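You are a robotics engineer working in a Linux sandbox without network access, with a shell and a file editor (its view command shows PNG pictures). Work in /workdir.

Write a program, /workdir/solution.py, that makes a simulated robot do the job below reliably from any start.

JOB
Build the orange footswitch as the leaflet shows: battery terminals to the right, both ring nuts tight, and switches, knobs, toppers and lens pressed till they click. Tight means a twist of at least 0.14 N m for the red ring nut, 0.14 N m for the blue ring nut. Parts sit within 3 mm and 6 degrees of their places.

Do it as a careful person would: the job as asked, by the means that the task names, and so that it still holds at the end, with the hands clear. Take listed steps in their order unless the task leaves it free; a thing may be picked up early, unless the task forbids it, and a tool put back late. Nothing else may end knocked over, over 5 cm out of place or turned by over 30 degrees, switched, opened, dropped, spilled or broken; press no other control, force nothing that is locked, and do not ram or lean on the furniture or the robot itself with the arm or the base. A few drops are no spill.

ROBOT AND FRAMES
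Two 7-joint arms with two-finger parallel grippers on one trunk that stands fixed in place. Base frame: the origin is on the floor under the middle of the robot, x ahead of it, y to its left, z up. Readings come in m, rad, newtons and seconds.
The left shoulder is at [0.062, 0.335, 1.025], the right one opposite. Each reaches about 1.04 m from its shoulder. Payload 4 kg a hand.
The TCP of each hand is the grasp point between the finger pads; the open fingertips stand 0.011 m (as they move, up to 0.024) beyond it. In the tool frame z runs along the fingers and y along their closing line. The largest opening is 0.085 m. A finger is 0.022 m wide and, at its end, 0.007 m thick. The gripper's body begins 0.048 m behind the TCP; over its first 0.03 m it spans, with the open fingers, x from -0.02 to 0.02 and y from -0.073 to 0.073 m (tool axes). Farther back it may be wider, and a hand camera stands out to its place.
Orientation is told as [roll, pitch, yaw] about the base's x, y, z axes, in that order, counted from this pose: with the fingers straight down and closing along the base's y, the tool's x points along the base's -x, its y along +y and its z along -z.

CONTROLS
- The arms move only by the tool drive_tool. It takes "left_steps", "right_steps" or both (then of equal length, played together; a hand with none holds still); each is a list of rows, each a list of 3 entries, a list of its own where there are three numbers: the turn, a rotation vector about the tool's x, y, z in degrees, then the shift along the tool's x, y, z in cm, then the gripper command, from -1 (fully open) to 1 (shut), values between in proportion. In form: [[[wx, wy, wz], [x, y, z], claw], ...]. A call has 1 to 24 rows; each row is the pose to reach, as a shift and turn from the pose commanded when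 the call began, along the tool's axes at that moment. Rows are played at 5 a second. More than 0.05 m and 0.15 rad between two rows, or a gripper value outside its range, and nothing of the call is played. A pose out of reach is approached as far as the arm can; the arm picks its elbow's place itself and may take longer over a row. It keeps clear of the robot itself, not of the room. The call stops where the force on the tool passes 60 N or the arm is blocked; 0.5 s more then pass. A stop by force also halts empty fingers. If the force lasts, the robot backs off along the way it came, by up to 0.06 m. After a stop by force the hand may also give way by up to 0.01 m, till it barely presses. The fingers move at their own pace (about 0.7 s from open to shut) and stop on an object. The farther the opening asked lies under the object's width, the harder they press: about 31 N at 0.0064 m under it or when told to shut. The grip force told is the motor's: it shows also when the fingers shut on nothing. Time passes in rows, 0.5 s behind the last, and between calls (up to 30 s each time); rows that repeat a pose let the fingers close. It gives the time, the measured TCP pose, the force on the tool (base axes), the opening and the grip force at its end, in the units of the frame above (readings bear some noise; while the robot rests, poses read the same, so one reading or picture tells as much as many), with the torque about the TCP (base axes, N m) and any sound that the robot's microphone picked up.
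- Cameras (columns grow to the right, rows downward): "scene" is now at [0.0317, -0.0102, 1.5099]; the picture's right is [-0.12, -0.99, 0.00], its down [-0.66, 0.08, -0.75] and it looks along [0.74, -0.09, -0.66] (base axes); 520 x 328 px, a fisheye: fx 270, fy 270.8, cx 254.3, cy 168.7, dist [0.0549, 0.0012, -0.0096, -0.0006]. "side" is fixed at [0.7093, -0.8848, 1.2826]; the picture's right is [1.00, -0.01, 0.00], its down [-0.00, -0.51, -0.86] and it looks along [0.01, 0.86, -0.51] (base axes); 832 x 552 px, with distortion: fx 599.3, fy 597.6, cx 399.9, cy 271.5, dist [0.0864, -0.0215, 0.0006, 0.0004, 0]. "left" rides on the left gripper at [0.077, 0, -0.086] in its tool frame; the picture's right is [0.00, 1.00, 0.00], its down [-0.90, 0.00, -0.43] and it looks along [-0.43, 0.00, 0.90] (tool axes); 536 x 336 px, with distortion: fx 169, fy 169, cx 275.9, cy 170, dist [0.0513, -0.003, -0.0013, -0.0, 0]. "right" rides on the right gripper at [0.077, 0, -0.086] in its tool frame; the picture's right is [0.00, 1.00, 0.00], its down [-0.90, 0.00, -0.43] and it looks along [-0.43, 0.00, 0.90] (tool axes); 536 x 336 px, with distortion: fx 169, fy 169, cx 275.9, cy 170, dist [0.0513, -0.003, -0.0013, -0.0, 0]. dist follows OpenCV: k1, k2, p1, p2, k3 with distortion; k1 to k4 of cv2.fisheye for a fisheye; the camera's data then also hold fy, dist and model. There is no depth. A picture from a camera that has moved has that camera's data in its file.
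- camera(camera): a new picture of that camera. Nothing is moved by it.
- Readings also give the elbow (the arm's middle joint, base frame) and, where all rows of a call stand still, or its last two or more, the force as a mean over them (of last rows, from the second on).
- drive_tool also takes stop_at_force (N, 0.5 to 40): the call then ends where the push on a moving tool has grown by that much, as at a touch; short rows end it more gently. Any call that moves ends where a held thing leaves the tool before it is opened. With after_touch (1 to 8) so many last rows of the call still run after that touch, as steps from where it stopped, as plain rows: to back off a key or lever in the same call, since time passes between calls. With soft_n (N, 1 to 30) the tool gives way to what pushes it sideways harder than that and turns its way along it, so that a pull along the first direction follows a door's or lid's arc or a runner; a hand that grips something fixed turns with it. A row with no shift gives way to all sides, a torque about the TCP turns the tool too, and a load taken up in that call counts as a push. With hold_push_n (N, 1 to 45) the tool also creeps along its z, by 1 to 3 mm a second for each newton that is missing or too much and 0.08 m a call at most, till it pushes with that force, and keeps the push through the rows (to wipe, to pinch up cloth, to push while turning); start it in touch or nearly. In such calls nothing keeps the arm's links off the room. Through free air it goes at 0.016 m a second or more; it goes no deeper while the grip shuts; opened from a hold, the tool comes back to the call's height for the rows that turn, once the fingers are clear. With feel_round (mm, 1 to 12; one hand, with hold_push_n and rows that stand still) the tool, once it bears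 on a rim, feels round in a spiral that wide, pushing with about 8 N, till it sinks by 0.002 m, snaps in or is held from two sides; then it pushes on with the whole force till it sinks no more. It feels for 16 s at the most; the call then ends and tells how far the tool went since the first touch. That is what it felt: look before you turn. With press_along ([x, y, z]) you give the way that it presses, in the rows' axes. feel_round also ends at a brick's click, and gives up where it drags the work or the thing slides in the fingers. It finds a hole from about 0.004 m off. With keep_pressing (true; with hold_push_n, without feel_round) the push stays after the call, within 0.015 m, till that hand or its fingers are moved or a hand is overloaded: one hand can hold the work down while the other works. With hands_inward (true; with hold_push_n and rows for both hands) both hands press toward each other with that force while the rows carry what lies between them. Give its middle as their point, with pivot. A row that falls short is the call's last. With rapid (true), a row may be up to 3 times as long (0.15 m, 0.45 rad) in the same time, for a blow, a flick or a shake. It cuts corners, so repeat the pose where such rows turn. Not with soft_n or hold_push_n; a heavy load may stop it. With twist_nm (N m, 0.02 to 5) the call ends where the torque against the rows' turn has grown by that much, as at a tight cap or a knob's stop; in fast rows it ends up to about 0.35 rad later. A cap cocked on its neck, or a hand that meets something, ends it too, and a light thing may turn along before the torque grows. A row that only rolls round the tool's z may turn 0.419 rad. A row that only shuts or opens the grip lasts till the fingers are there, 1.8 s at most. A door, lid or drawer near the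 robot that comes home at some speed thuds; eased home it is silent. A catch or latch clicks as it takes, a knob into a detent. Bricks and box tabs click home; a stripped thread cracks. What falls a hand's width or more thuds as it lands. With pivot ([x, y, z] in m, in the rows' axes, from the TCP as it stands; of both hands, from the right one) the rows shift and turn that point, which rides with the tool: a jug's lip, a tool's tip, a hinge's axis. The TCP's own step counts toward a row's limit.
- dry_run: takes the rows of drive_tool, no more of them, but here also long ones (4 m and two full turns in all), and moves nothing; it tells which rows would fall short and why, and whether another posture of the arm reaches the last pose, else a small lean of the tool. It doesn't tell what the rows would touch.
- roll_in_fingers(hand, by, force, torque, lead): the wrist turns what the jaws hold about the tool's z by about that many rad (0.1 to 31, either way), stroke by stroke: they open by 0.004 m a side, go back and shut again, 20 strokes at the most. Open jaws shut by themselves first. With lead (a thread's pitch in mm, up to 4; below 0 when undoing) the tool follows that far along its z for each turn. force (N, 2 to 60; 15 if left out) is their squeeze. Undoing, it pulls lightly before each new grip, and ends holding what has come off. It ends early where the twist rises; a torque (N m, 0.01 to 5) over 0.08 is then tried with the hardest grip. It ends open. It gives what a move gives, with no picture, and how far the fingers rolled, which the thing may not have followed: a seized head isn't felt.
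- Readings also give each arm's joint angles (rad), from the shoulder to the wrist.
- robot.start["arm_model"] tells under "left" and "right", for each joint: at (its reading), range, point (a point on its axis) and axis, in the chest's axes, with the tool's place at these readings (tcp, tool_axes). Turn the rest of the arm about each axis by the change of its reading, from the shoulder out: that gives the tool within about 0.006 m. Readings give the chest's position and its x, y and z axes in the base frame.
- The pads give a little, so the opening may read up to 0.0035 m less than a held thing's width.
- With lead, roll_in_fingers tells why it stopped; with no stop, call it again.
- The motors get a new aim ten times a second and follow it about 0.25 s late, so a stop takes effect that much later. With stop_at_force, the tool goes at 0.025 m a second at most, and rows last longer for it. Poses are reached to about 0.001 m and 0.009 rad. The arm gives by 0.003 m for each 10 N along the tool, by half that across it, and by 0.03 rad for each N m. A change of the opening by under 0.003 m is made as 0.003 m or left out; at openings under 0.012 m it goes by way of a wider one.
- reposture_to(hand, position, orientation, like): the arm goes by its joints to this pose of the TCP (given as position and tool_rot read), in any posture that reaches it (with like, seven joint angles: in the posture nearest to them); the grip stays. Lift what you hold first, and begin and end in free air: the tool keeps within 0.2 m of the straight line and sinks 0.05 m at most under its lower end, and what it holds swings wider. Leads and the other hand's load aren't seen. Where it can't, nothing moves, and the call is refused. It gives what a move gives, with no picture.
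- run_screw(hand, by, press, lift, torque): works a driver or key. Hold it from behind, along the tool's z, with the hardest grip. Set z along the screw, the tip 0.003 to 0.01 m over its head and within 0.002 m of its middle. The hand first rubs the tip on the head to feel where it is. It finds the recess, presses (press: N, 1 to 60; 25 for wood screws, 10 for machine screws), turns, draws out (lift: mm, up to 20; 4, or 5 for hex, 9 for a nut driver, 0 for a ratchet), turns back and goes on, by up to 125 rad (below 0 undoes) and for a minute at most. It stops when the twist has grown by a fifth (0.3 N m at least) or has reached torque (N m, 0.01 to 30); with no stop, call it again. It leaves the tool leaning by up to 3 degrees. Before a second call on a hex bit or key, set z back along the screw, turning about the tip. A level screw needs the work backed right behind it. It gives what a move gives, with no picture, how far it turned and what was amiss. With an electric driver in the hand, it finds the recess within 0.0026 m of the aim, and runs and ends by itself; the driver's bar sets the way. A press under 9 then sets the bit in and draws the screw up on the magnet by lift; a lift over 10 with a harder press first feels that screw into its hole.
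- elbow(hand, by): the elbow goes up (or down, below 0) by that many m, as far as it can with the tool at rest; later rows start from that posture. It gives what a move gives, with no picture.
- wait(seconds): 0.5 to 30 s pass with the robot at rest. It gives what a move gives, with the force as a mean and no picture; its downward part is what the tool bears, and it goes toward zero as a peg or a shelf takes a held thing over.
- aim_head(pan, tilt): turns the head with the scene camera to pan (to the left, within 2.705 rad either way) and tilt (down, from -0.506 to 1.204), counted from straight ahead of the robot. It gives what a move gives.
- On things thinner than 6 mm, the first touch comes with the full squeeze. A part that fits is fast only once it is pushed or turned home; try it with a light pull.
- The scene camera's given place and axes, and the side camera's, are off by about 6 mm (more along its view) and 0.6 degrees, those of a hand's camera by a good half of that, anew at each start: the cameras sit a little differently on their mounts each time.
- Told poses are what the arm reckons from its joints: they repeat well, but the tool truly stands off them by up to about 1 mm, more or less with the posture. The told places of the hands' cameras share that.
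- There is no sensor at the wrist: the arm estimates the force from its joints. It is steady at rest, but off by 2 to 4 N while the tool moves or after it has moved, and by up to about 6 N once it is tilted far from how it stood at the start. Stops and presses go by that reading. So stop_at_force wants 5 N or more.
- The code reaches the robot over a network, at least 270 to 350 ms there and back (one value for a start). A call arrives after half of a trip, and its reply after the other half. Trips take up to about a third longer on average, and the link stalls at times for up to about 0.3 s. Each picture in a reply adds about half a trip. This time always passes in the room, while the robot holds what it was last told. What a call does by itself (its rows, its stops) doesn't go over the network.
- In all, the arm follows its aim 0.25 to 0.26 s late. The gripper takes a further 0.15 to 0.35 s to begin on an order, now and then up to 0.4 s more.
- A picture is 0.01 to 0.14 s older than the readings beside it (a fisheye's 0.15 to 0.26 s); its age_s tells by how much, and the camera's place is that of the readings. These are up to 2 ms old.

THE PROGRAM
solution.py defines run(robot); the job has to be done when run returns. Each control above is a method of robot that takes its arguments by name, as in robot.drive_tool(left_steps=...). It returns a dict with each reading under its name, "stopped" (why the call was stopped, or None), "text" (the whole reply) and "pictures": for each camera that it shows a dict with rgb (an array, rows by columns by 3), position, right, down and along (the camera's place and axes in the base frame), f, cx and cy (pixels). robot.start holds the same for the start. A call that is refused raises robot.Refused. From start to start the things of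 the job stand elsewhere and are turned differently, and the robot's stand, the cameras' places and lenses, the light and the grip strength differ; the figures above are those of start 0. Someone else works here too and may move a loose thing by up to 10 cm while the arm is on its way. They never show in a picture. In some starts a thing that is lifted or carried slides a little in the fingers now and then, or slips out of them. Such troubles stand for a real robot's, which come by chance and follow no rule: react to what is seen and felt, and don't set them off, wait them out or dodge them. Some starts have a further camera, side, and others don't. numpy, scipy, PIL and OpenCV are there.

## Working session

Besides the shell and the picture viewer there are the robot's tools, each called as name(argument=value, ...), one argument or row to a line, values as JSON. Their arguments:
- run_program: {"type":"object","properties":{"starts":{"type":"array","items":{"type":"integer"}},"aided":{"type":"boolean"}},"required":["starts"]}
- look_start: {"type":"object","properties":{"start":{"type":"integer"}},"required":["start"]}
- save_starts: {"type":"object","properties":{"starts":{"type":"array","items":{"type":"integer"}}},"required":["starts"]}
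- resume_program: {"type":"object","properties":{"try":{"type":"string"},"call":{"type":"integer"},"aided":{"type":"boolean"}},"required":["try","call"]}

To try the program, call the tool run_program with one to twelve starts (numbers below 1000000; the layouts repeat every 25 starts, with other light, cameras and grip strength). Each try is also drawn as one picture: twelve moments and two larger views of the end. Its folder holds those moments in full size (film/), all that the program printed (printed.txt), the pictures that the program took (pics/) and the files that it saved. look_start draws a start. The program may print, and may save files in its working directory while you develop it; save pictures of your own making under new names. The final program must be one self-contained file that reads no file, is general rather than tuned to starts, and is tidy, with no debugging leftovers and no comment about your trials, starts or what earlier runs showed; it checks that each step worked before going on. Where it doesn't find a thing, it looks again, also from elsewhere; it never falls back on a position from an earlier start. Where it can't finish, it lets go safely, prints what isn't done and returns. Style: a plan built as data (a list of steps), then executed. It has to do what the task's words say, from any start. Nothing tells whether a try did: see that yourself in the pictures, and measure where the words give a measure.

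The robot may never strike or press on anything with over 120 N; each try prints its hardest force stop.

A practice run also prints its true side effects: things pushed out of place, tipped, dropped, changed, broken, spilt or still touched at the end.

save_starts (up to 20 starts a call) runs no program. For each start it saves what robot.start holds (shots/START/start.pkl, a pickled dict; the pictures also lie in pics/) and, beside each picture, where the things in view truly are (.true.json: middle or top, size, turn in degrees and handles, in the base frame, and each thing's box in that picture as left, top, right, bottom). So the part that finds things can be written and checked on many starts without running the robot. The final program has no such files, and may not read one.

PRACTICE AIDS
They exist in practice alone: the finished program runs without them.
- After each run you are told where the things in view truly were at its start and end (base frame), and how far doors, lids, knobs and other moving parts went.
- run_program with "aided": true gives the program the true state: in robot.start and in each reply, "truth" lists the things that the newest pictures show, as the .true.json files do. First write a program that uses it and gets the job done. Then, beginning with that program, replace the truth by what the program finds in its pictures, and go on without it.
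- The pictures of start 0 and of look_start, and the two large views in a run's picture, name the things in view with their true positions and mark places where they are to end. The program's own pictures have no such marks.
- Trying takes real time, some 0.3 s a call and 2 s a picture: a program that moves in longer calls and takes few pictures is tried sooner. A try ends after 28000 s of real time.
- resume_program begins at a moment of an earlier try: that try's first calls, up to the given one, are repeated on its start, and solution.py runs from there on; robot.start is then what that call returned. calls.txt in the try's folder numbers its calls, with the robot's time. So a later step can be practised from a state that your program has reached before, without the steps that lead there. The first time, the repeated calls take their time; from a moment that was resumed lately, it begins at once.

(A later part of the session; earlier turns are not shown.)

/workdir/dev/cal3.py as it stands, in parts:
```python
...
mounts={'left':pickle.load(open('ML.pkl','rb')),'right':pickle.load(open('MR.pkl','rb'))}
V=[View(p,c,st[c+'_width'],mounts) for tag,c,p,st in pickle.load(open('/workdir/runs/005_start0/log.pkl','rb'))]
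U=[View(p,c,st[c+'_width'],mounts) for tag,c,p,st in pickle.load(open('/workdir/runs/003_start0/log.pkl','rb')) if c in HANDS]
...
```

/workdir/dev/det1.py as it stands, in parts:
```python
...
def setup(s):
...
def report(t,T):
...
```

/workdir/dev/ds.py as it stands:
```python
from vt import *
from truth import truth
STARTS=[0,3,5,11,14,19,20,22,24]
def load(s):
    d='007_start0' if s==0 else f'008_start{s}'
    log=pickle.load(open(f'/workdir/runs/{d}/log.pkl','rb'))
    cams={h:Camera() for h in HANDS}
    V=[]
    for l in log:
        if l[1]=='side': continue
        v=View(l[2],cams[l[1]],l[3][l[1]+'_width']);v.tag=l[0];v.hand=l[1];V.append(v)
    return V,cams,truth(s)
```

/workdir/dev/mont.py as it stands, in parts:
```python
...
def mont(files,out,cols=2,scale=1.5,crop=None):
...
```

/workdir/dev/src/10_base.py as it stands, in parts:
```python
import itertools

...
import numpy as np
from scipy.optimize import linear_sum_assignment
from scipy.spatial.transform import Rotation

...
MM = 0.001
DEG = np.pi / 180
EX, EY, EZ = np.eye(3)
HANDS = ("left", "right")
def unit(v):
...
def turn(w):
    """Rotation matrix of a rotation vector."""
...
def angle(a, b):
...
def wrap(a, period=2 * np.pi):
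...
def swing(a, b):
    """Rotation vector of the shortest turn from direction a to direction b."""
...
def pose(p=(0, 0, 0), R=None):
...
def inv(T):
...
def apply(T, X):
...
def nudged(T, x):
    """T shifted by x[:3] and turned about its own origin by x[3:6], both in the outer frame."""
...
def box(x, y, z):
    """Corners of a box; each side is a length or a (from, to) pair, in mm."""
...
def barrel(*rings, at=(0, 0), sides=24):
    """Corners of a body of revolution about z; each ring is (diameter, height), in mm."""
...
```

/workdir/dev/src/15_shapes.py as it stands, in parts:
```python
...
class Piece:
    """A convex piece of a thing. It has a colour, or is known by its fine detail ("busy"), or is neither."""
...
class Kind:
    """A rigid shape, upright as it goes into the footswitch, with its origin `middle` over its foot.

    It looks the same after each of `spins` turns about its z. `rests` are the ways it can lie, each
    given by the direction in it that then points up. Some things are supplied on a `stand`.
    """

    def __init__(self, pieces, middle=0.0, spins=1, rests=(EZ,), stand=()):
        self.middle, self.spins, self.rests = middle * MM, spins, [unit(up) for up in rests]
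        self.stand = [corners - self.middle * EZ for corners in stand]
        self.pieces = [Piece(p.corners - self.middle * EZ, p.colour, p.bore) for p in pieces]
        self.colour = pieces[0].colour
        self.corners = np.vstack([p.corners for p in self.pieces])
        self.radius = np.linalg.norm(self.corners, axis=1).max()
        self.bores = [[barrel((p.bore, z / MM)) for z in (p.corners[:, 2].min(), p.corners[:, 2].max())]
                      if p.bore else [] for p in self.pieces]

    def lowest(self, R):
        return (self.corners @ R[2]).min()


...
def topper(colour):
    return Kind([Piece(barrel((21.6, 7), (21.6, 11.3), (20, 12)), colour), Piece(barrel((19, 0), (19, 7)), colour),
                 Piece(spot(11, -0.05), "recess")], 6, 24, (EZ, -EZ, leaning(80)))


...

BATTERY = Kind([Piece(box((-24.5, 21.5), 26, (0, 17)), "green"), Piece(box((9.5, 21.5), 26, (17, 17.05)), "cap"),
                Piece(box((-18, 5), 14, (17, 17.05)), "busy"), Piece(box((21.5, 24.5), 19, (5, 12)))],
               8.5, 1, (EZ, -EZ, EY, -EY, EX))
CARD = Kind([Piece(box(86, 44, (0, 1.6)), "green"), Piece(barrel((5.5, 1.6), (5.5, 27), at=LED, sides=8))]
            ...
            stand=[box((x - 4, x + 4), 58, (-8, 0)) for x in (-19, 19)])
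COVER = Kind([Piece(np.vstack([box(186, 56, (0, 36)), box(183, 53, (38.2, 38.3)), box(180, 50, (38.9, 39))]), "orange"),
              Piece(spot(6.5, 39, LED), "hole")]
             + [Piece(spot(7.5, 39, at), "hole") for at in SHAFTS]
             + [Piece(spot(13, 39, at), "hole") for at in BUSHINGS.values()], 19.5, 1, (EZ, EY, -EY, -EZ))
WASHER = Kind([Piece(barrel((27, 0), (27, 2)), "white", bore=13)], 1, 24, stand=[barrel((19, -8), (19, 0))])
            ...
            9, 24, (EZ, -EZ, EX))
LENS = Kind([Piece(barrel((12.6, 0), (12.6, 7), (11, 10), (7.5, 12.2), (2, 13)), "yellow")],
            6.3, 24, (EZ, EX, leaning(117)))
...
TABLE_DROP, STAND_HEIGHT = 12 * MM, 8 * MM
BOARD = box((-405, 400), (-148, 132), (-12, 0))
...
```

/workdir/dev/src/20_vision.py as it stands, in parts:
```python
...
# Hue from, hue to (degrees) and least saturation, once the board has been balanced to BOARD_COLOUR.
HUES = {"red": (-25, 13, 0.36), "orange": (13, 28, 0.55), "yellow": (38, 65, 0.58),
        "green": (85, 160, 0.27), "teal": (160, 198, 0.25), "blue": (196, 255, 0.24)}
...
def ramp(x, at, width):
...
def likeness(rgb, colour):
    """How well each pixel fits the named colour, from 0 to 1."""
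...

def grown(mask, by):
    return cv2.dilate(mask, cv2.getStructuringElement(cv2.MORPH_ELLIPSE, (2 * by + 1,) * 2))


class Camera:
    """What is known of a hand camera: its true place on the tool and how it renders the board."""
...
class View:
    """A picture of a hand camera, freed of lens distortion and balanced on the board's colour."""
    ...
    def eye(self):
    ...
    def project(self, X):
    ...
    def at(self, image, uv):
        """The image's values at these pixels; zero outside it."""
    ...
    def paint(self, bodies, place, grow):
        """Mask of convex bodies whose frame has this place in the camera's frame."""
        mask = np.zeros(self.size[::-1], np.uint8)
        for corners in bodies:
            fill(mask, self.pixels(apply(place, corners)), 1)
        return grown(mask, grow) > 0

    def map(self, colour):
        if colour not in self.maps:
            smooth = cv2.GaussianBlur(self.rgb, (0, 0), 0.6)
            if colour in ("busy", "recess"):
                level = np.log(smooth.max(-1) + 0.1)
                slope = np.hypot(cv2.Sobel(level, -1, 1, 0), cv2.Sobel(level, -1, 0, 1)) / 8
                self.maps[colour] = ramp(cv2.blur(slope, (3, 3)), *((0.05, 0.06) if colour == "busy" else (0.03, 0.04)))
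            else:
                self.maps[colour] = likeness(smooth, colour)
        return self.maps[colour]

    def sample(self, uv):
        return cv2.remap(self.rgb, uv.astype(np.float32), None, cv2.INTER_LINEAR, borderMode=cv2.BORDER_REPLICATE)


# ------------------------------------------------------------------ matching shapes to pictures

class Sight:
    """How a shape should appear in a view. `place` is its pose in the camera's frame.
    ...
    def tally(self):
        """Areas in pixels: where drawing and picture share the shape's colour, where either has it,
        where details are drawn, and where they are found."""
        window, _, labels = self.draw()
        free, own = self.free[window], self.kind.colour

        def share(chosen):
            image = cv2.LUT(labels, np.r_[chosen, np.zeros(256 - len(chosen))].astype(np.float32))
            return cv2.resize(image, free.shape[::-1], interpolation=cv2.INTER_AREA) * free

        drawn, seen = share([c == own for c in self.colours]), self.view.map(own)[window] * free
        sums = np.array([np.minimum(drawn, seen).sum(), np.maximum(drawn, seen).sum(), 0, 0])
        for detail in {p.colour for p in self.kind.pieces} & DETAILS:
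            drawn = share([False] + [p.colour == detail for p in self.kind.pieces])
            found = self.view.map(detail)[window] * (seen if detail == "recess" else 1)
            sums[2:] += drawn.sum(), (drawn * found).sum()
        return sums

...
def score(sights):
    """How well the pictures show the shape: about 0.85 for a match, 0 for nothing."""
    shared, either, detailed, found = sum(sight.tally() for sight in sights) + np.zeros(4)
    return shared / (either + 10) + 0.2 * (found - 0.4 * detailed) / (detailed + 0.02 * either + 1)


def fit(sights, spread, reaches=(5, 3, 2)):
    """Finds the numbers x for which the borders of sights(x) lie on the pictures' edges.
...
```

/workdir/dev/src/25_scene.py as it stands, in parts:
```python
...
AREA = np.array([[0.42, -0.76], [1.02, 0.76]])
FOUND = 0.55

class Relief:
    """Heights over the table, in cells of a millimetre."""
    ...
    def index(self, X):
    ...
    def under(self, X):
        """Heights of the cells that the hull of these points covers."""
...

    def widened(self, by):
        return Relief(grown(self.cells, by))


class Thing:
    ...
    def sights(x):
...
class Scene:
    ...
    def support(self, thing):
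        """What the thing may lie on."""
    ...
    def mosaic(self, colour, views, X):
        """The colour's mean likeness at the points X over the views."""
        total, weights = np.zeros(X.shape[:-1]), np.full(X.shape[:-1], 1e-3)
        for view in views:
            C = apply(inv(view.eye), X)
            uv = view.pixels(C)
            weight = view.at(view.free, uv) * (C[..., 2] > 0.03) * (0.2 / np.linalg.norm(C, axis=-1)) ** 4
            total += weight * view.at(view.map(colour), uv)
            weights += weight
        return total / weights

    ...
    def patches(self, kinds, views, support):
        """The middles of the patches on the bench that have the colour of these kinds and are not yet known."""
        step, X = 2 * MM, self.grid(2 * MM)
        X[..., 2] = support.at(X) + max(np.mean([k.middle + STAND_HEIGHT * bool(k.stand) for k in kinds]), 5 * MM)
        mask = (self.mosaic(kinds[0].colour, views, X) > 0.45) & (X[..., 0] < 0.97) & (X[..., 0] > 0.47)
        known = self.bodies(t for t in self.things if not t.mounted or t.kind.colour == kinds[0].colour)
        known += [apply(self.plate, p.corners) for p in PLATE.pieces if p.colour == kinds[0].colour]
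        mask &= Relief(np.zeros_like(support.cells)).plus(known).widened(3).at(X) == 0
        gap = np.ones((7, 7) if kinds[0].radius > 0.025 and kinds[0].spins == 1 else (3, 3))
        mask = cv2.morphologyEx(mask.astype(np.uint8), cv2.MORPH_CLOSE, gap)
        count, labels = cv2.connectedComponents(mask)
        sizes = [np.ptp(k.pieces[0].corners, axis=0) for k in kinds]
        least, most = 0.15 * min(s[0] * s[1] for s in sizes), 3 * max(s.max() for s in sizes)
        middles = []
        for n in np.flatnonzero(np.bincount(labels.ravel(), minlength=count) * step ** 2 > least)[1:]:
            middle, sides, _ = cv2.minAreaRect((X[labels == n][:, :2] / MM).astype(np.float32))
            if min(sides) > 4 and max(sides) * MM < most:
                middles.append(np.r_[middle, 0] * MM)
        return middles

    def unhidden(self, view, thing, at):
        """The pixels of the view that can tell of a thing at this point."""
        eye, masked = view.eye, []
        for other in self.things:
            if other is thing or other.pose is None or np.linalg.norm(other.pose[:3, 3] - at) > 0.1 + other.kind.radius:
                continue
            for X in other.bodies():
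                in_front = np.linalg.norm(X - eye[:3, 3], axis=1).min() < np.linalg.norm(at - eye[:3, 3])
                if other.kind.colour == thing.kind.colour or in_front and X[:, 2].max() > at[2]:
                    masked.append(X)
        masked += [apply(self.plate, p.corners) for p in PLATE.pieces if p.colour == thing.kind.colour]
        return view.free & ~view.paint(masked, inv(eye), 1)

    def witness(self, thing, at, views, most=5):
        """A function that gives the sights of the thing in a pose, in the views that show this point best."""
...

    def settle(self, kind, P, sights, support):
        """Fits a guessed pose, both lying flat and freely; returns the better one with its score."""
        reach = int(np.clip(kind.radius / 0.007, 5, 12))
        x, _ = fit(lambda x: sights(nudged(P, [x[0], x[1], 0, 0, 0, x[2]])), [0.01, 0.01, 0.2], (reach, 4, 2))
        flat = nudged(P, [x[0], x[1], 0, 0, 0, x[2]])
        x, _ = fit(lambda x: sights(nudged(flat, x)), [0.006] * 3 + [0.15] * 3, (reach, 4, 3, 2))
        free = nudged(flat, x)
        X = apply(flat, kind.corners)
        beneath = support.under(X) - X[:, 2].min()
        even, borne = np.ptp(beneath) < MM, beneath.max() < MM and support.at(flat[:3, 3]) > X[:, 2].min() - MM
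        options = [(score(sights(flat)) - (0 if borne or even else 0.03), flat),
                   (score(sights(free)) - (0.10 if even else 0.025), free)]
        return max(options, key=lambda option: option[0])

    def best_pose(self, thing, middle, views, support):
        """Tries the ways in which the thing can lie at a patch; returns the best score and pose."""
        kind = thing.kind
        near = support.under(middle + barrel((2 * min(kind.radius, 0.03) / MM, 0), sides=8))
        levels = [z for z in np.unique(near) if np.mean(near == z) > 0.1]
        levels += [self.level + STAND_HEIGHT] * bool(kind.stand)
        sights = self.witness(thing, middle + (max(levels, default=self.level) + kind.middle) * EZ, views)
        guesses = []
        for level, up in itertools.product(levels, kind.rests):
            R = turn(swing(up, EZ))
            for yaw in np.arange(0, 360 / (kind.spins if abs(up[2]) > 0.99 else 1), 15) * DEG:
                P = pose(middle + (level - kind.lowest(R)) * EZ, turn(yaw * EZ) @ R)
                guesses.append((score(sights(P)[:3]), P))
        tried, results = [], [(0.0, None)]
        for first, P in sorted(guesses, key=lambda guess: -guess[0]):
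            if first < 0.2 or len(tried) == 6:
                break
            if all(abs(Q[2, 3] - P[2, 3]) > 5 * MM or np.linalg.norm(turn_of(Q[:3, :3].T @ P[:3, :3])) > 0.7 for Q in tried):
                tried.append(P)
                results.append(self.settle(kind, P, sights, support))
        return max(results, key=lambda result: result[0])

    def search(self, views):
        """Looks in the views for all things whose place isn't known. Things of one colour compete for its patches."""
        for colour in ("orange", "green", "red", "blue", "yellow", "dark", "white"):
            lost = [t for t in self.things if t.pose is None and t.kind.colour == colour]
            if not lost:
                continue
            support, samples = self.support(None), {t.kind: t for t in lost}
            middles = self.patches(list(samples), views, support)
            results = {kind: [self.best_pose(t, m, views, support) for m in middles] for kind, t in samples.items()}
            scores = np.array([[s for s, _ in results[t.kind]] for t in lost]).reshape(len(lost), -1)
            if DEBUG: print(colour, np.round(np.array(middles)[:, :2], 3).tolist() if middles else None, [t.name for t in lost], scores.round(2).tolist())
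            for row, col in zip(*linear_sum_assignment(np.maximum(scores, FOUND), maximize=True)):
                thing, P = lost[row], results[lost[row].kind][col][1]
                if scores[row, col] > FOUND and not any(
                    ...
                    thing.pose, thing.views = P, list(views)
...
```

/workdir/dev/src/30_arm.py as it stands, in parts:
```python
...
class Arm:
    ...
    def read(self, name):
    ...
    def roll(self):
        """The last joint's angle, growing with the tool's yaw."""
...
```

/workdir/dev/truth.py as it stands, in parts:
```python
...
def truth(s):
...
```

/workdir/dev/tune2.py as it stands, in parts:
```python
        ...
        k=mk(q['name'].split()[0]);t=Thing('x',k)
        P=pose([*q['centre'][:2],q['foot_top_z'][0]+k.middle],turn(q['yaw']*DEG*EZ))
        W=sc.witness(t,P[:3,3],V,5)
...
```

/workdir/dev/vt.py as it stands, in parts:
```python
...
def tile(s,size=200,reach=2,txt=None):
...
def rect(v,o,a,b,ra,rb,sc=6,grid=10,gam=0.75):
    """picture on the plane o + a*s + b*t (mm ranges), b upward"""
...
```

```bash
cd /workdir/dev; python3 - <<'E'
s=open('src/15_shapes.py').read()
s=s.replace('''BATTERY = Kind([Piece(box((-24.5, 21.5), 26, (0, 17)), "green"), Piece(box((9.5, 21.5), 26, (17, 17.05)), "cap"),
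                Piece(box((-18, 5), 14, (17, 17.05)), "busy"), Piece(box((21.5, 24.5), 19, (5, 12)))],
               8.5,''','''BATTERY = Kind([Piece(np.vstack([box((-24.3, 21.4), 26, (1, 15)), box((-23, 20.5), 23.5, (0, 16.4))]), "green"),
                Piece(box((9.3, 21.4), 25.6, (16.4, 16.45)), "cap"), Piece(box((21.4, 24.5), 19, (5, 12)))],
               8.5,''')
s=s.replace("barrel((21.6, 7), (21.6, 11.3), (20, 12)), colour), Piece(barrel((19, 0), (19, 7))","barrel((21.6, 6), (21.6, 10.5), (20, 11.4)), colour), Piece(barrel((19.5, 0), (19.5, 6))")
s=s.replace("box(186, 56, (0, 36)), box(183, 53, (38.2, 38.3)), box(180, 50, (38.9, 39))","box(185, 56.6, (0, 36)), box(182, 53.6, (38.2, 38.3)), box(179, 50.6, (38.9, 39))")
open('src/15_shapes.py','w').write(s)
E
python3 det1.py
```

```text
--- 0 11.9 s
   yellow lens: MISSING
   red stomp switch: MISSING
   blue stomp switch: e[ 0.1 -2.3  1.2] tilt 90/90 dyaw 0.0
   nylon washer: e[0.1 1.7 4.2] tilt 0/0 dyaw 0.0
   fluted knob: e[-157.7  906.8  -10.5] tilt 90/0 dyaw 0.0
--- 3 10.9 s
   yellow lens: e[-0.1  0.1  1.1] tilt 90/0 dyaw 0.0
   red stomp switch: e[-3.1 -0.6  1.1] tilt 90/90 dyaw 0.0
--- 5 11.7 s
   orange cover: e[ 1.  -1.2  2. ] tilt 0/0 dyaw -0.0
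   yellow lens: e[-1.1 -2.4  1.8] tilt 90/0 dyaw 0.0
   red switch topper: e[-0.9 -2.6 -0.8] tilt 63/0 dyaw 0.0
--- 11 10.1 s
   orange cover: e[ 7.2 -6.9 -5.7] tilt 180/13 dyaw -179.6
   fluted knob: MISSING
--- 14 11.3 s
   orange cover: e[-2.3  0.7 -2. ] tilt 168/16 dyaw -0.2
   yellow lens: e[-0.2  0.7  1.3] tilt 90/0 dyaw 0.0
   blue stomp switch: e[-2.  -1.8  1.3] tilt 90/90 dyaw 0.0
--- 19 11.3 s
   red stomp switch: e[-2.2 -0.1  2. ] tilt 91/90 dyaw 0.0
   blue stomp switch: e[-0.  -0.4 -0.1] tilt 97/90 dyaw 0.0
   blue switch topper: e[0.5 0.3 0.8] tilt 104/0 dyaw 0.0
   nylon washer: e[2.4 2.2 0.8] tilt 0/0 dyaw 0.0
   fluted knob: e[-209.4  868.   -10.7] tilt 90/0 dyaw 0.0
--- 20 10.9 s
   orange cover: e[-0.8  0.6 -3.4] tilt 174/9 dyaw 0.2
   yellow lens: e[ 0.6 -1.2  2.2] tilt 0/0 dyaw 0.0
   red stomp switch: e[-0.1 -0.7 -0.5] tilt 91/82 dyaw 0.0
   blue stomp switch: e[-2.4 -0.   2. ] tilt 90/90 dyaw 0.0
--- 22 6.3 s
   orange cover: e[-1.1 -0.1 -1.5] tilt 172/14 dyaw 180.0
   yellow lens: e[ 0.5  0.4 -0. ] tilt 90/117 dyaw 0.0
   blue stomp switch: e[-0.6 -0.5 -1.7] tilt 84/78 dyaw 0.0
   nylon washer: MISSING
   nylon washer: MISSING
   fluted knob: e[ 62.  634.6 -10.8] tilt 90/0 dyaw 0.0
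   fluted knob: MISSING
   fluted knob: MISSING
--- 24 10.6 s
   blue switch topper: e[ 1.1 -0.9  0.4] tilt 103/0 dyaw 0.0
   nylon washer: e[2.2 0.7 1.2] tilt 0/0 dyaw 0.0
   fluted knob: e[ 39.  471.8 -10.3] tilt 90/0 dyaw 0.0
```

```bash
cd /workdir/dev; cat > dbg1.py <<'E'
from det1 import *
tiles=[]
for a in sys.argv[1:]:
    s,name=a.split(':');sc,V,T=setup(int(s));vs=[v for v in V if v.tag in('plate','survey')]
    t=[t for t in sc.things if name in t.name][0]
    q=max([q for q in T if q['name']==t.name],key=lambda q:q['tilt'])
    m=np.array([*q['centre'][:2],0]);sup=sc.support(None)
    if 'stomp' in t.name or 1:
        ms=sc.patches([t.kind],vs,sup)
        if ms and min(np.linalg.norm(p-m) for p in ms)<.03: m=min(ms,key=lambda p:np.linalg.norm(p-m))
        else: print(a,'no patch')
    s_,P=sc.best_pose(t,m,vs,sup)
    W=sc.witness(t,P[:3,3],vs);print(a,round(s_,2),'tilt',round(angle(P[:3,2],EZ)/DEG),[S.tally().round() for S in W(P)])
    L=[tile(S,190,txt=a) for S in W(P)][:5]
    if q['tilt']==0:
        P=pose([*P[:2,3],q['foot_top_z'][0]+t.kind.middle+.001],turn(q['yaw']*DEG*EZ));print('   upright',sc.settle(t.kind,P,W,sup)[0])
    tiles+=L+[np.zeros((190,190,3),np.uint8)]*(5-len(L))
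mont(tiles,'m0.png',5,1)
E
python3 dbg1.py 0:lens "0:red stomp" 14:cover "24:blue switch top" 14:lens
```

```text
0:lens 0.51 tilt 117 [array([64., 85.,  0.,  0.]), array([ 78., 181.,   0.,   0.]), array([24., 46.,  0.,  0.]), array([22., 42.,  0.,  0.]), array([ 60., 121.,   0.,   0.])]
   upright 0.493995202176896
0:red stomp no patch
0:red stomp 0.57 tilt 0 [array([ 26., 108., 177., 118.]), array([128., 227., 433., 274.]), array([0., 4., 0., 0.]), array([ 92., 134., 141., 124.])]
   upright 0.5592391791398511
14:cover 0.95 tilt 168 [array([ 9982., 10262.,     0.,     0.]), array([16091., 16526.,     0.,     0.]), array([ 9395., 10211.,     0.,     0.]), array([6861., 7109.,    0.,    0.])]
24:blue switch top 0.83 tilt 0 [array([208., 245.,   0.,   0.]), array([402., 482.,   0.,   0.])]
   upright 0.8354307204228871
14:lens 0.8 tilt 90 [array([132., 144.,   0.,   0.]), array([116., 156.,   0.,   0.]), array([70., 88.,  0.,  0.])]
   upright 0.7887952306523338
```

View /workdir/dev/m0.png

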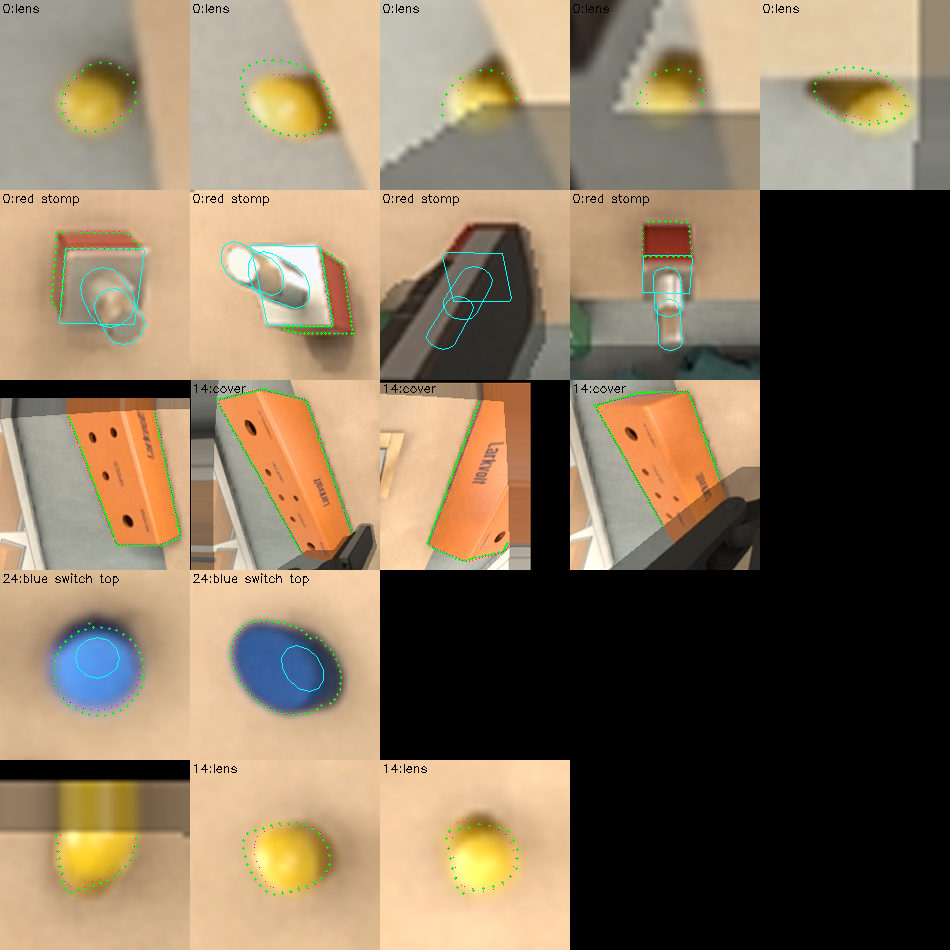

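```bash
cd /workdir/dev; python3 - <<'E'
s=open('src/20_vision.py').read()
s=s.replace('''            return cv2.resize(image, free.shape[::-1], interpolation=cv2.INTER_AREA) * free
''','''            return cv2.resize(image, free.shape[::-1], interpolation=cv2.INTER_AREA)
''')
s=s.replace('''        drawn, seen = share([c == own for c in self.colours]), self.view.map(own)[window] * free
        sums = np.array([np.minimum(drawn, seen).sum(), np.maximum(drawn, seen).sum(), 0, 0])''','''        drawn = cv2.GaussianBlur(share([c == own for c in self.colours]), (3, 3), 0.6) * free
        seen = self.view.map(own)[window] * free
        sums = np.array([(drawn * seen).sum(), (drawn ** 2 + seen ** 2 - drawn * seen).sum(), 0, 0])''')
s=s.replace('''[p.colour == detail for p in self.kind.pieces])''','''[p.colour == detail for p in self.kind.pieces]) * free''')
s=s.replace('''"red": (-25, 13, 0.36)''','''"red": (-25, 16, 0.36)''').replace('''"yellow": (38, 65, 0.58)''','''"yellow": (36, 65, 0.6)''')
s=s.replace("about 0.85 for a match","about 0.9 for a match")
open('src/20_vision.py','w').write(s)
s=open('src/25_scene.py').read()
s=s.replace('''        mask = (self.mosaic(kinds[0].colour, views, X) > 0.45) & (X[..., 0] < 0.97) & (X[..., 0] > 0.47)
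''','''        mask = self.mosaic(kinds[0].colour, views, X) > (0.25 if kinds[0].colour in HUES else 0.4)
        mask &= (X[..., 0] > 0.485) & (X[..., 0] < 0.97) & (self.cloth.at(X) < self.level)
''')
s=s.replace('''        return view.free & ~view.paint(masked, inv(eye), 1)''','''        if at[2] < self.level + 3 * MM:
            rim = apply(self.plate, BOARD[[1, 3, 7, 5]])
            top = [a + f * (b - a) for a, b in zip(rim, np.roll(rim, 1, 0)) for f in np.linspace(0, 1, 60)]
            top = np.array([X for X in top if np.linalg.norm(X - at) < 0.06] + [eye[:3, 3]])
            masked += [top[:-1]] * False
        return view.free & ~view.paint(masked, inv(eye), 1)''')
open('src/25_scene.py','w').write(s)
E
cat > look6.py <<'E'
from ds import *
mounts={'left':pickle.load(open('ML.pkl','rb')),'right':pickle.load(open('MR.pkl','rb'))}
cams={h:Camera() for h in HANDS}
for h in HANDS: cams[h].mount=mounts[h]
V=[View(p,cams[c],st[c+'_width']) for tag,c,p,st in pickle.load(open('/workdir/runs/005_start0/log.pkl','rb'))]
tiles=[]
for c,n in [([.533,-.423,.745],6),([.668,-.235,.757],6),([.74,-.34,.757],6)]:
    c=np.array(c)
    vs=[v for v in V if v.at(v.free,v.project(c+[[0,0,0],[0,0,.02]])).all()]
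    def key(v):
        d=v.eye[:3,3]-c;return np.linalg.norm(d)/max(np.hypot(*d[:2])/np.linalg.norm(d),.2)
    for v in sorted(vs,key=key)[:n]:
        d=v.eye[:3,3]-c;a=unit(np.cross(EZ,d));im=rect(v,c,a,EZ,(-16,16),(-10,22),6,5)
        cv2.putText(im,f'{np.linalg.norm(d):.2f} {angle(d,EZ)/DEG:.0f}',(100,185),0,.45,(0,0,0),1);tiles.append(im)
mont(tiles,'m0.png',6,1)
E
python3 look6.py
```

```text
(no output)
```

View /workdir/dev/m0.png

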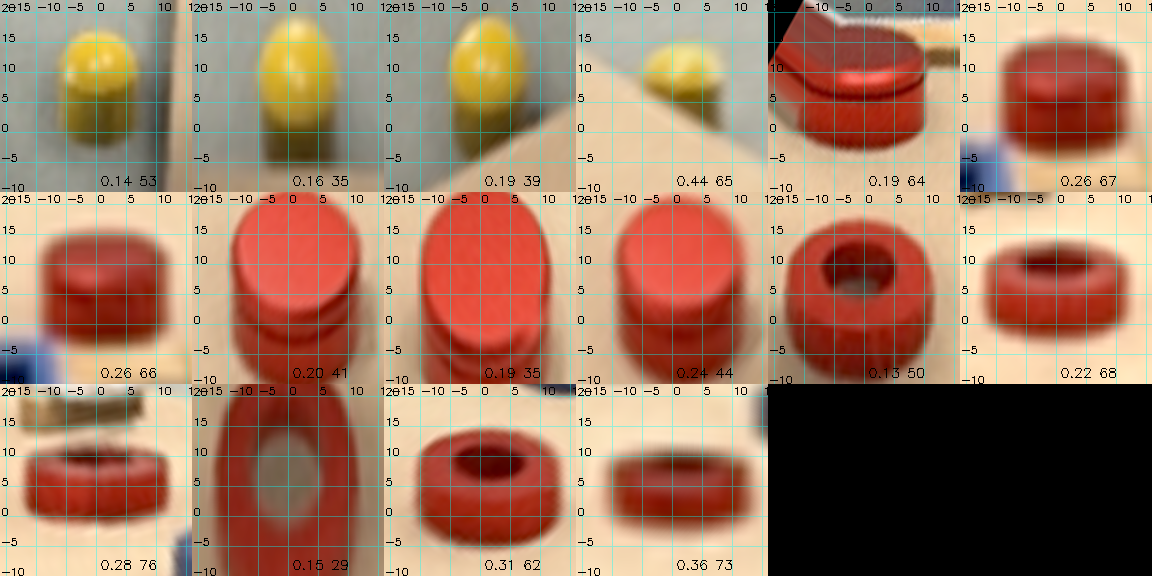

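```bash
cd /workdir/dev; python3 - <<'E'
s=open('src/25_scene.py').read()
old=s[s.index("        if at[2] < self.level + 3 * MM:"):s.index("        return view.free & ~view.paint(masked")]
new='''        here, there = apply(inv(self.plate), [at, at + 0.03 * unit(eye[:3, 3] - at)])
        if here[2] < 0 and (np.clip(there, BOARD[0], BOARD[7]) == there)[:2].all():
            masked.append(apply(self.plate, np.clip(here + box(60, 60, 60), BOARD[0], BOARD[7])))
'''
s=s.replace(old,new)
s=s.replace('''                results.append(self.settle(kind, P, sights, support))''','''                value, P = self.settle(kind, P, sights, support)
                results.append((value - kind.steady * (P[2, 2] < 0.8), P))''')
s=s.replace('''guesses.append((score(sights(P)[:3]), P))''','''guesses.append((score(sights(P)[:3]) - kind.steady * (up[2] < 0.8), P))''')
open('src/25_scene.py','w').write(s)
s=open('src/15_shapes.py').read()
s=s.replace('''Some things are supplied on a `stand`.
    """

    def __init__(self, pieces, middle=0.0, spins=1, rests=(EZ,), stand=()):
        self.middle, self.spins, self.rests = middle * MM, spins, [unit(up) for up in rests]
''','''It counts as upright unless
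    another rest scores better by `steady`. Some things are supplied on a `stand`.
    """

    def __init__(self, pieces, middle=0.0, spins=1, rests=(EZ,), steady=0.02, stand=()):
        self.middle, self.spins, self.steady = middle * MM, spins, steady
        self.rests = [unit(up) for up in rests]
''')
s=s.replace("(EZ, EY, -EY, -EZ))","(EZ, EY, -EY, -EZ), 0.1)")
s=s.replace("barrel((21.6, 6), (21.6, 10.5), (20, 11.4)), colour), Piece(barrel((19.5, 0), (19.5, 6))","barrel((21.6, 8), (21.6, 10.5), (20, 11.5)), colour), Piece(barrel((20, 0), (20, 8))")
s=s.replace("barrel((12.6, 0), (12.6, 7), (11, 10), (7.5, 12.2), (2, 13))","barrel((11.8, 0), (12.6, 9), (11, 11), (7, 12.4), (2, 13))")
open('src/15_shapes.py','w').write(s)
s=open('src/20_vision.py').read()
s=s.replace('''"yellow": (36, 65, 0.6)''','''"yellow": (38, 65, 0.52)''')
open('src/20_vision.py','w').write(s)
E
python3 det1.py
```

```text
--- 0 12.5 s
   orange cover: e[-2.1  0.3  1.5] tilt 0/0 dyaw -0.1
   yellow lens: e[2.  1.5 1.5] tilt 0/0 dyaw 0.0
   red stomp switch: e[-1.8  0.3  1. ] tilt 0/0 dyaw 9.1
   blue stomp switch: e[-1.9 -1.   0. ] tilt 101/90 dyaw 0.0
   nylon washer: e[0.1 1.7 4.4] tilt 0/0 dyaw 0.0
--- 3 10.7 s
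   red stomp switch: e[-2.3 -0.7  1.1] tilt 90/90 dyaw 0.0
   blue stomp switch: e[-20.8   4.6   0.8] tilt 90/90 dyaw 0.0
--- 5 11.9 s
   orange cover: e[ 0.9 -1.2  2. ] tilt 0/0 dyaw -0.0
   yellow lens: e[-1.2 -1.4  2. ] tilt 0/0 dyaw 0.0
   red switch topper: e[ 1.  -1.9 -0.1] tilt 98/0 dyaw 0.0
--- 11 10.5 s
   orange cover: e[ 9.9 -8.1 -5.7] tilt 0/13 dyaw -179.8
   fluted knob: MISSING
--- 14 11.8 s
   blue stomp switch: e[-2.  -1.8  1.3] tilt 90/90 dyaw 0.0
--- 19 11.8 s
   red stomp switch: e[-2.8 -0.1  1.1] tilt 90/90 dyaw 0.0
   blue stomp switch: e[-0.1 -0.5 -0.1] tilt 97/90 dyaw 0.0
   blue switch topper: e[-0.2  0.1 -0. ] tilt 101/0 dyaw 0.0
   nylon washer: e[2.4 2.3 0.8] tilt 0/0 dyaw 0.0
--- 20 11.5 s
   yellow lens: e[ 0.7 -0.9  2.2] tilt 0/0 dyaw 0.0
   red stomp switch: e[-0.  -0.7 -0.5] tilt 92/82 dyaw 0.0
   blue stomp switch: e[-2.4 -0.   2. ] tilt 90/90 dyaw 0.0
--- 22 7.2 s
   orange cover: e[ 0.   0.  -0.5] tilt 8/14 dyaw 0.1
   blue stomp switch: e[-0.8 -0.4 -1.8] tilt 84/78 dyaw 0.0
   nylon washer: MISSING
   nylon washer: MISSING
   fluted knob: e[ 61.8 637.5 -10.8] tilt 90/0 dyaw 0.0
   fluted knob: MISSING
   fluted knob: MISSING
--- 24 10.9 s
   nylon washer: e[2.2 0.8 1.2] tilt 0/0 dyaw 0.0
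   fluted knob: MISSING
```

```bash
cd /workdir/dev; python3 dbg1.py "3:blue stomp" 11:cover 22:cover "19:blue switch top" "0:red stomp"; python3 det1.py 11 24 d | grep -E "dark|---" | cut -c1-420;  python3 -c "
from truth import truth
for s in (11,24): print([t['centre'] for t in truth(s) if 'knob' in t['name']])"; python3 dbg1.py "3:blue stomp" 11:cover 22:cover "19:blue switch top" "0:red stomp" >/dev/null
```

```text
3:blue stomp 0.94 tilt 90 [array([305., 328., 167., 147.]), array([498., 561., 338., 222.])]
11:cover 0.88 tilt 0 [array([10583., 11759.,   177.,     0.]), array([12439., 13399.,   409.,    40.])]
22:cover 0.92 tilt 8 [array([6873., 7115.,  194.,   89.]), array([10318., 10953.,   152.,    28.])]
19:blue switch top 0.9 tilt 95 [array([285., 331.,  32.,  27.]), array([238., 283.,  49.,  39.]), array([265., 312.,  46.,  43.]), array([245., 320.,  43.,  40.])]
   upright 0.8623878187913618
0:red stomp 0.76 tilt 0 [array([ 49.,  78., 178., 126.]), array([147., 222., 428., 297.]), array([0., 0., 0., 0.]), array([105., 120., 138., 121.])]
   upright 0.8212500695260554
dark [[0.489, -0.347], [0.489, 0.336], [0.523, -0.215], [0.58, 0.557], [0.646, -0.327], [0.683, -0.024], [0.711, -0.361], [0.705, -0.022], [0.801, 0.583]] ['fluted knob', 'fluted knob', 'fluted knob'] [[0.42, 0.43, 0.0, 0.35, 0.83, 0.32, 0.78, 0.27, 0.41], [0.42, 0.43, 0.0, 0.35, 0.83, 0.32, 0.78, 0.27, 0.41], [0.42, 0.43, 0.0, 0.35, 0.83, 0.32, 0.78, 0.27, 0.41]]
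--- 11 12.0 s
dark [[0.489, -0.222], [0.49, 0.291], [0.579, 0.572], [0.583, 0.295], [0.689, -0.025], [0.69, -0.403], [0.696, -0.071], [0.724, -0.364], [0.763, 0.352], [0.805, -0.37], [0.802, 0.532], [0.833, 0.04], [0.963, 0.193]] ['fluted knob', 'fluted knob', 'fluted knob'] [[0.34, 0.38, 0.48, 0.0, 0.33, 0.25, 0.0, 0.78, 0.36, 0.76, 0.39, 0.0, 0.36], [0.34, 0.38, 0.48, 0.0, 0.33, 0.25, 0.0, 0.78, 0.36, 0.76, 0.39, 0.0, 0.36], [0.
--- 24 11.6 s
[[0.773, -0.31, 0.766], [0.713, -0.361, 0.766], [0.644, -0.328, 0.766]]
[[0.808, -0.373, 0.766], [0.722, -0.366, 0.766], [0.686, -0.41, 0.766]]
```

View /workdir/dev/m0.png

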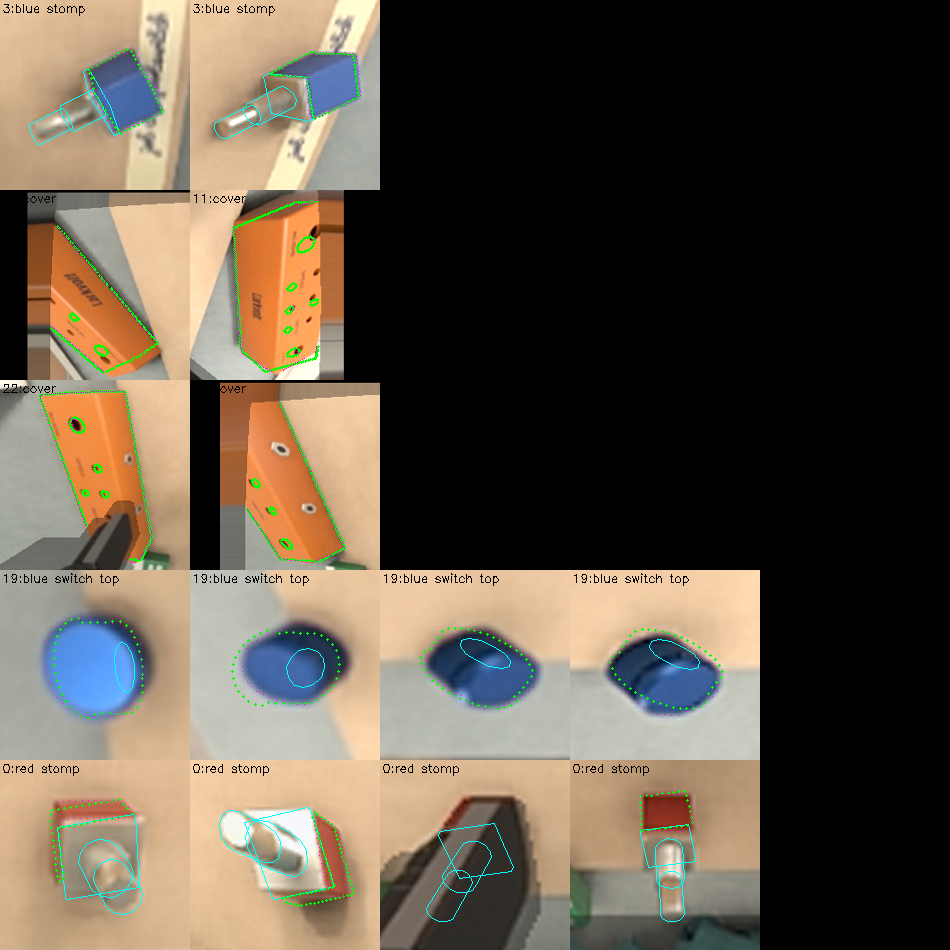

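```bash
cd /workdir/dev; python3 - <<'E'
s=open('src/20_vision.py').read()
old=s[s.index("    def map(self, colour):"):s.index("    def sample(self")]
new='''    def map(self, colour):
        """Each pixel's likeness to a colour, to fine detail ("busy"), or to a dark recess in red or blue."""
        if colour not in self.maps:
            smooth = cv2.GaussianBlur(self.rgb, (0, 0), 0.6)
            if colour == "busy":
                level = np.log(smooth.max(-1) + 0.1)
                slope = np.hypot(cv2.Sobel(level, -1, 1, 0), cv2.Sobel(level, -1, 0, 1)) / 8
                self.maps[colour] = ramp(cv2.blur(slope, (3, 3)), 0.05, 0.06)
            elif colour == "recess":
                coloured = np.maximum(self.map("red"), self.map("blue"))
                level = smooth.max(-1) * coloured
                filled = cv2.morphologyEx(level, cv2.MORPH_CLOSE, disc(6))
                self.maps[colour] = ramp(1 - level / (filled + 0.02), 0.14, 0.16) * coloured
            else:
                self.maps[colour] = likeness(smooth, colour)
        return self.maps[colour]

'''
s=s.replace(old,new)
s=s.replace('''def grown(mask, by):
    return cv2.dilate(mask, cv2.getStructuringElement(cv2.MORPH_ELLIPSE, (2 * by + 1,) * 2))''','''def disc(radius):
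    return cv2.getStructuringElement(cv2.MORPH_ELLIPSE, (2 * radius + 1,) * 2)''')
s=s.replace("return grown(mask, grow) > 0","return cv2.dilate(mask, disc(grow)) > 0")
s=s.replace('''            found = self.view.map(detail)[window] * (seen if detail == "recess" else 1)
            sums[2:] += drawn.sum(), (drawn * found).sum()''','''            sums[2:] += drawn.sum(), (drawn * self.view.map(detail)[window]).sum()''')
open('src/20_vision.py','w').write(s)

s=open('src/10_base.py').read()
s=s.replace("import linear_sum_assignment","import linear_sum_assignment, linprog").replace("from scipy.spatial.transform","from scipy.spatial import ConvexHull\nfrom scipy.spatial.transform")
s=s.rstrip('\n')+'''


def skin(corners, spacing):
    """Points on the surface of a convex body, about `spacing` apart."""
    points = [corners]
    for a, b, c in corners[ConvexHull(corners).simplices]:
        n = int(np.ceil(np.linalg.norm([b - a, c - a, c - b], axis=1).max() / spacing * 1.5))
        u, v = np.array([(i, j) for i in range(n + 1) for j in range(n + 1 - i)]).T[..., None] / n
        points.append(a + u * (b - a) + v * (c - a))
    points = np.vstack(points)
    return points[np.unique(np.round(points / spacing), axis=0, return_index=True)[1]]
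'''
open('src/10_base.py','w').write(s)

s=open('src/15_shapes.py').read()
s=s.replace('''        self.radius = np''','''        self.skin = None
        self.radius = np''') if False else s
s=s.replace('''    def lowest(self, R):''','''    @functools.cached_property
    def skin(self):
        return np.vstack([skin(p.corners, max(2 * MM, self.radius / 25)) for p in self.pieces])

    def lowest(self, R):''')
open('src/15_shapes.py','w').write(s)
s=open('src/10_base.py').read().replace("import itertools","import functools\nimport itertools");open('src/10_base.py','w').write(s)

s=open('src/25_scene.py').read()
s=s.replace("Relief(grown(self.cells, by))","Relief(cv2.dilate(self.cells, disc(by)))")
s=s.replace('''    def widened(self, by):''','''    def rest(self, kind, P):
        """The pose that a shape sinks into from P."""
        for _ in range(2):
            X = apply(P, kind.skin)
            arm, gap = X - P[:3, 3], self.at(X) - X[:, 2]
            near = gap > gap.max() - 0.02
            sink = linprog([1, 0, 0], -np.c_[np.ones(len(X)), arm[:, 1], -arm[:, 0]][near], -gap[near],
                           bounds=[(None, None), (-0.25, 0.25), (-0.25, 0.25)]).x
            P = nudged(P, [0, 0, sink[0], sink[1], sink[2], 0])
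        return P

    def widened(self, by):''')
s=s.replace("(0.2 / np.linalg.norm(C, axis=-1)) ** 4","(0.2 / np.linalg.norm(C, axis=-1)) ** 2")
s=s.replace("> (0.25 if kinds[0].colour in HUES else 0.4)","> 0.28")
old=s[s.index("    def settle(self"):s.index("    def search(self")]
new='''    def settle(self, kind, P, sights, support):
        """Fits a guessed pose, both as resting and freely; returns the better one with its score."""
        def slid(P, reaches):
            x, _ = fit(lambda x: sights(nudged(P, [x[0], x[1], 0, 0, 0, x[2]])), [0.01, 0.01, 0.3], reaches)
            return nudged(P, [x[0], x[1], 0, 0, 0, x[2]])

        reach = int(np.clip(kind.radius / 0.007, 5, 12))
        resting = slid(P, (reach, 4, 3, 2))
        X = apply(resting, kind.corners)
        beneath = support.under(X) - X[:, 2].min()
        even = np.ptp(beneath) < MM or bool(kind.stand)
        if not even:
            resting = slid(support.rest(kind, resting), (reach, 4, 2))
        x, _ = fit(lambda x: sights(nudged(resting, x)), [0.006] * 3 + [0.2] * 3, (reach, 4, 3, 2))
        free = nudged(resting, x)
        return max([(score(sights(resting)), resting), (score(sights(free)) - (0.1 if even else 0.02), free)],
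                   key=lambda option: option[0])

    def best_pose(self, thing, middle, views, support, again=True):
        """Tries the ways in which the thing can lie about a point; returns the best score and pose."""
        kind, middle = thing.kind, middle * [1, 1, 0]
        near = support.under(middle + barrel((2 * min(kind.radius, 0.03) / MM, 0), sides=8))
        levels = [z for z in np.unique(near) if np.mean(near == z) > 0.1]
        levels += [self.level + STAND_HEIGHT] * bool(kind.stand)
        sights = self.witness(thing, middle + (max(levels, default=self.level) + kind.middle) * EZ, views)
        guesses = []
        for level, up in itertools.product(levels, kind.rests):
            R = turn(swing(up, EZ))
            for yaw in np.arange(0, 360 / (kind.spins if abs(up[2]) > 0.99 else 1), 15) * DEG:
                P = pose(middle + (level - kind.lowest(R)) * EZ, turn(yaw * EZ) @ R)
                guesses.append((score(sights(P)[:3]) - kind.steady * (up[2] < 0.8), P))
        tried, results = [], [(0.0, None)]
        for first, P in sorted(guesses, key=lambda guess: -guess[0]):
            if first < 0.25 or len(tried) == 5:
                break
            if all(kind.apart(P, Q) > 0.7 or abs(Q[2, 3] - P[2, 3]) > 9 * MM for Q in tried):
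                tried.append(P)
                value, P = self.settle(kind, P, sights, support)
                results.append((value - kind.steady * (P[2, 2] < 0.8), P))
        best = max(results, key=lambda result: result[0])
        if again and best[0] > 0.4 and np.linalg.norm(best[1][:2, 3] - middle[:2]) > 3 * MM:
            best = max(best, self.best_pose(thing, best[1][:3, 3], views, support, False), key=lambda result: result[0])
        return best

'''
s=s.replace(old,new)
s=s.replace("FOUND = 0.55","FOUND = 0.6")
open('src/25_scene.py','w').write(s)
s=open('src/15_shapes.py').read()
s=s.replace('''    def lowest(self, R):''','''    def apart(self, P, Q):
        """The angle between two poses of the shape, leaving out the turns that make no difference."""
        M = P[:3, :3].T @ Q[:3, :3]
        spin = np.arctan2(M[1, 0] - M[0, 1], M[0, 0] + M[1, 1])
        return np.hypot(angle(M[:, 2], EZ), wrap(spin, 2 * np.pi / self.spins))

    def lowest(self, R):''')
open('src/15_shapes.py','w').write(s)
E
python3 det1.py
```

```text
--- 0 15.1 s
   orange cover: e[-2.3  0.3  1.5] tilt 0/0 dyaw -0.1
   yellow lens: e[5.  1.8 1.3] tilt 90/0 dyaw 0.0
   blue stomp switch: e[-2. -1.  0.] tilt 102/90 dyaw 0.0
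   nylon washer: e[0.1 1.7 4.3] tilt 0/0 dyaw 0.0
--- 3 13.1 s
   red stomp switch: e[-2.5 -0.7  1.1] tilt 90/90 dyaw 0.0
--- 5 14.8 s
   orange cover: e[ 1.  -1.2  2. ] tilt 0/0 dyaw -0.0
   yellow lens: e[-1.2 -1.4  2. ] tilt 0/0 dyaw 0.0
   red switch topper: e[-0.3 -2.2 -1.1] tilt 6/0 dyaw 0.0
--- 11 12.3 s
   orange cover: e[10.  -8.4 -5.7] tilt 0/13 dyaw -179.8
--- 14 16.1 s
   blue stomp switch: e[-2.  -1.8  1.3] tilt 90/90 dyaw 0.0
--- 19 15.9 s
   red stomp switch: e[-2.  -0.1  2.1] tilt 92/90 dyaw 0.0
   nylon washer: e[2.4 2.3 0.8] tilt 0/0 dyaw 0.0
--- 20 17.9 s
   yellow lens: e[ 0.8 -1.   2.2] tilt 0/0 dyaw 0.0
   red stomp switch: e[ 0.  -0.8 -0.2] tilt 90/82 dyaw 0.0
   blue stomp switch: e[-2.4  0.   2. ] tilt 90/90 dyaw 0.0
--- 22 11.9 s
   yellow lens: e[ 0.3 -0.4 -0. ] tilt 90/117 dyaw 0.0
   blue stomp switch: e[-0.6 -0.7 -1.3] tilt 83/78 dyaw 0.0
   nylon washer: MISSING
   nylon washer: MISSING
   fluted knob: e[-180.3   80.2  -10.8] tilt 90/0 dyaw 0.0
   fluted knob: MISSING
   fluted knob: MISSING
--- 24 16.9 s
   nylon washer: e[2.2 0.8 1.2] tilt 0/0 dyaw 0.0
```

```bash
cd /workdir/dev; cat > det2.py <<'E'
from det1 import *
tiles=[]
for s in STARTS[1:]:
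    sc,V,T=setup(s);print('---',s)
    for t in sc.things:
        if not any(v.tag==t.name for v in V): continue
        q=max([q for q in T if q['name']==t.name],key=lambda q:q['tilt'])
        ms=sc.patches([t.kind],V,sc.support(None));c=np.array([*q['centre'][:2],0])
        m=min(ms,key=lambda p:np.linalg.norm(p-c))
        v,t.pose=sc.best_pose(t,m,V,sc.support(None))
        r,bad=report(t,T);print('  ','*' if bad else ' ',r,round(v,2),'dir',(t.pose[:3,2]).round(2) if 'stomp' in t.name else '')
        if bad: tiles+=[tile(S,190,txt=str(s)) for S in sc.witness(t,t.pose[:3,3],V)(t.pose)[:2]]
        t.pose=None
mont(tiles,'m0.png',6,1)
E
python3 det2.py
```

```text
--- 3
     green battery: e[-0.4 -1.  -1. ] tilt 18/19 dyaw -0.4 0.85 dir 
     orange cover: e[-0.6 -0.9  1.4] tilt 0/0 dyaw -0.7 0.85 dir 
   * red stomp switch: e[-2.6 -0.5  1.1] tilt 90/90 dyaw 0.0 0.98 dir [-0.98  0.18  0.  ]
     blue stomp switch: e[ 0.3 -0.6  1.1] tilt 90/90 dyaw 0.0 0.94 dir [0.86 0.51 0.  ]
--- 5
     green battery: e[-0.1 -0.9  1.7] tilt 0/0 dyaw -0.4 0.85 dir 
     orange cover: e[ 0.9 -1.   2. ] tilt 0/0 dyaw 0.1 0.99 dir 
     red stomp switch: e[-1.1  0.5  1.7] tilt 90/90 dyaw 0.0 0.99 dir [-0.76  0.65  0.  ]
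     blue stomp switch: e[0.9 0.8 1.7] tilt 90/90 dyaw 0.0 0.91 dir [0.73 0.68 0.  ]
--- 11
     green battery: e[-0.2 -0.3  1. ] tilt 0/0 dyaw -0.6 0.79 dir 
   * orange cover: e[ 5.7 -0.6 -5.7] tilt 0/13 dyaw -0.5 0.91 dir Traceback (most recent call last):
  File "/workdir/dev/det2.py", line 11, in <module>
    r,bad=report(t,T);print('  ','*' if bad else ' ',r,round(v,2),'dir',(t.pose[:3,2]).round(2) if 'stomp' in t.name else '')
                                                                         ~~~~~~^^^^^^
TypeError: 'NoneType' object is not subscriptable
```

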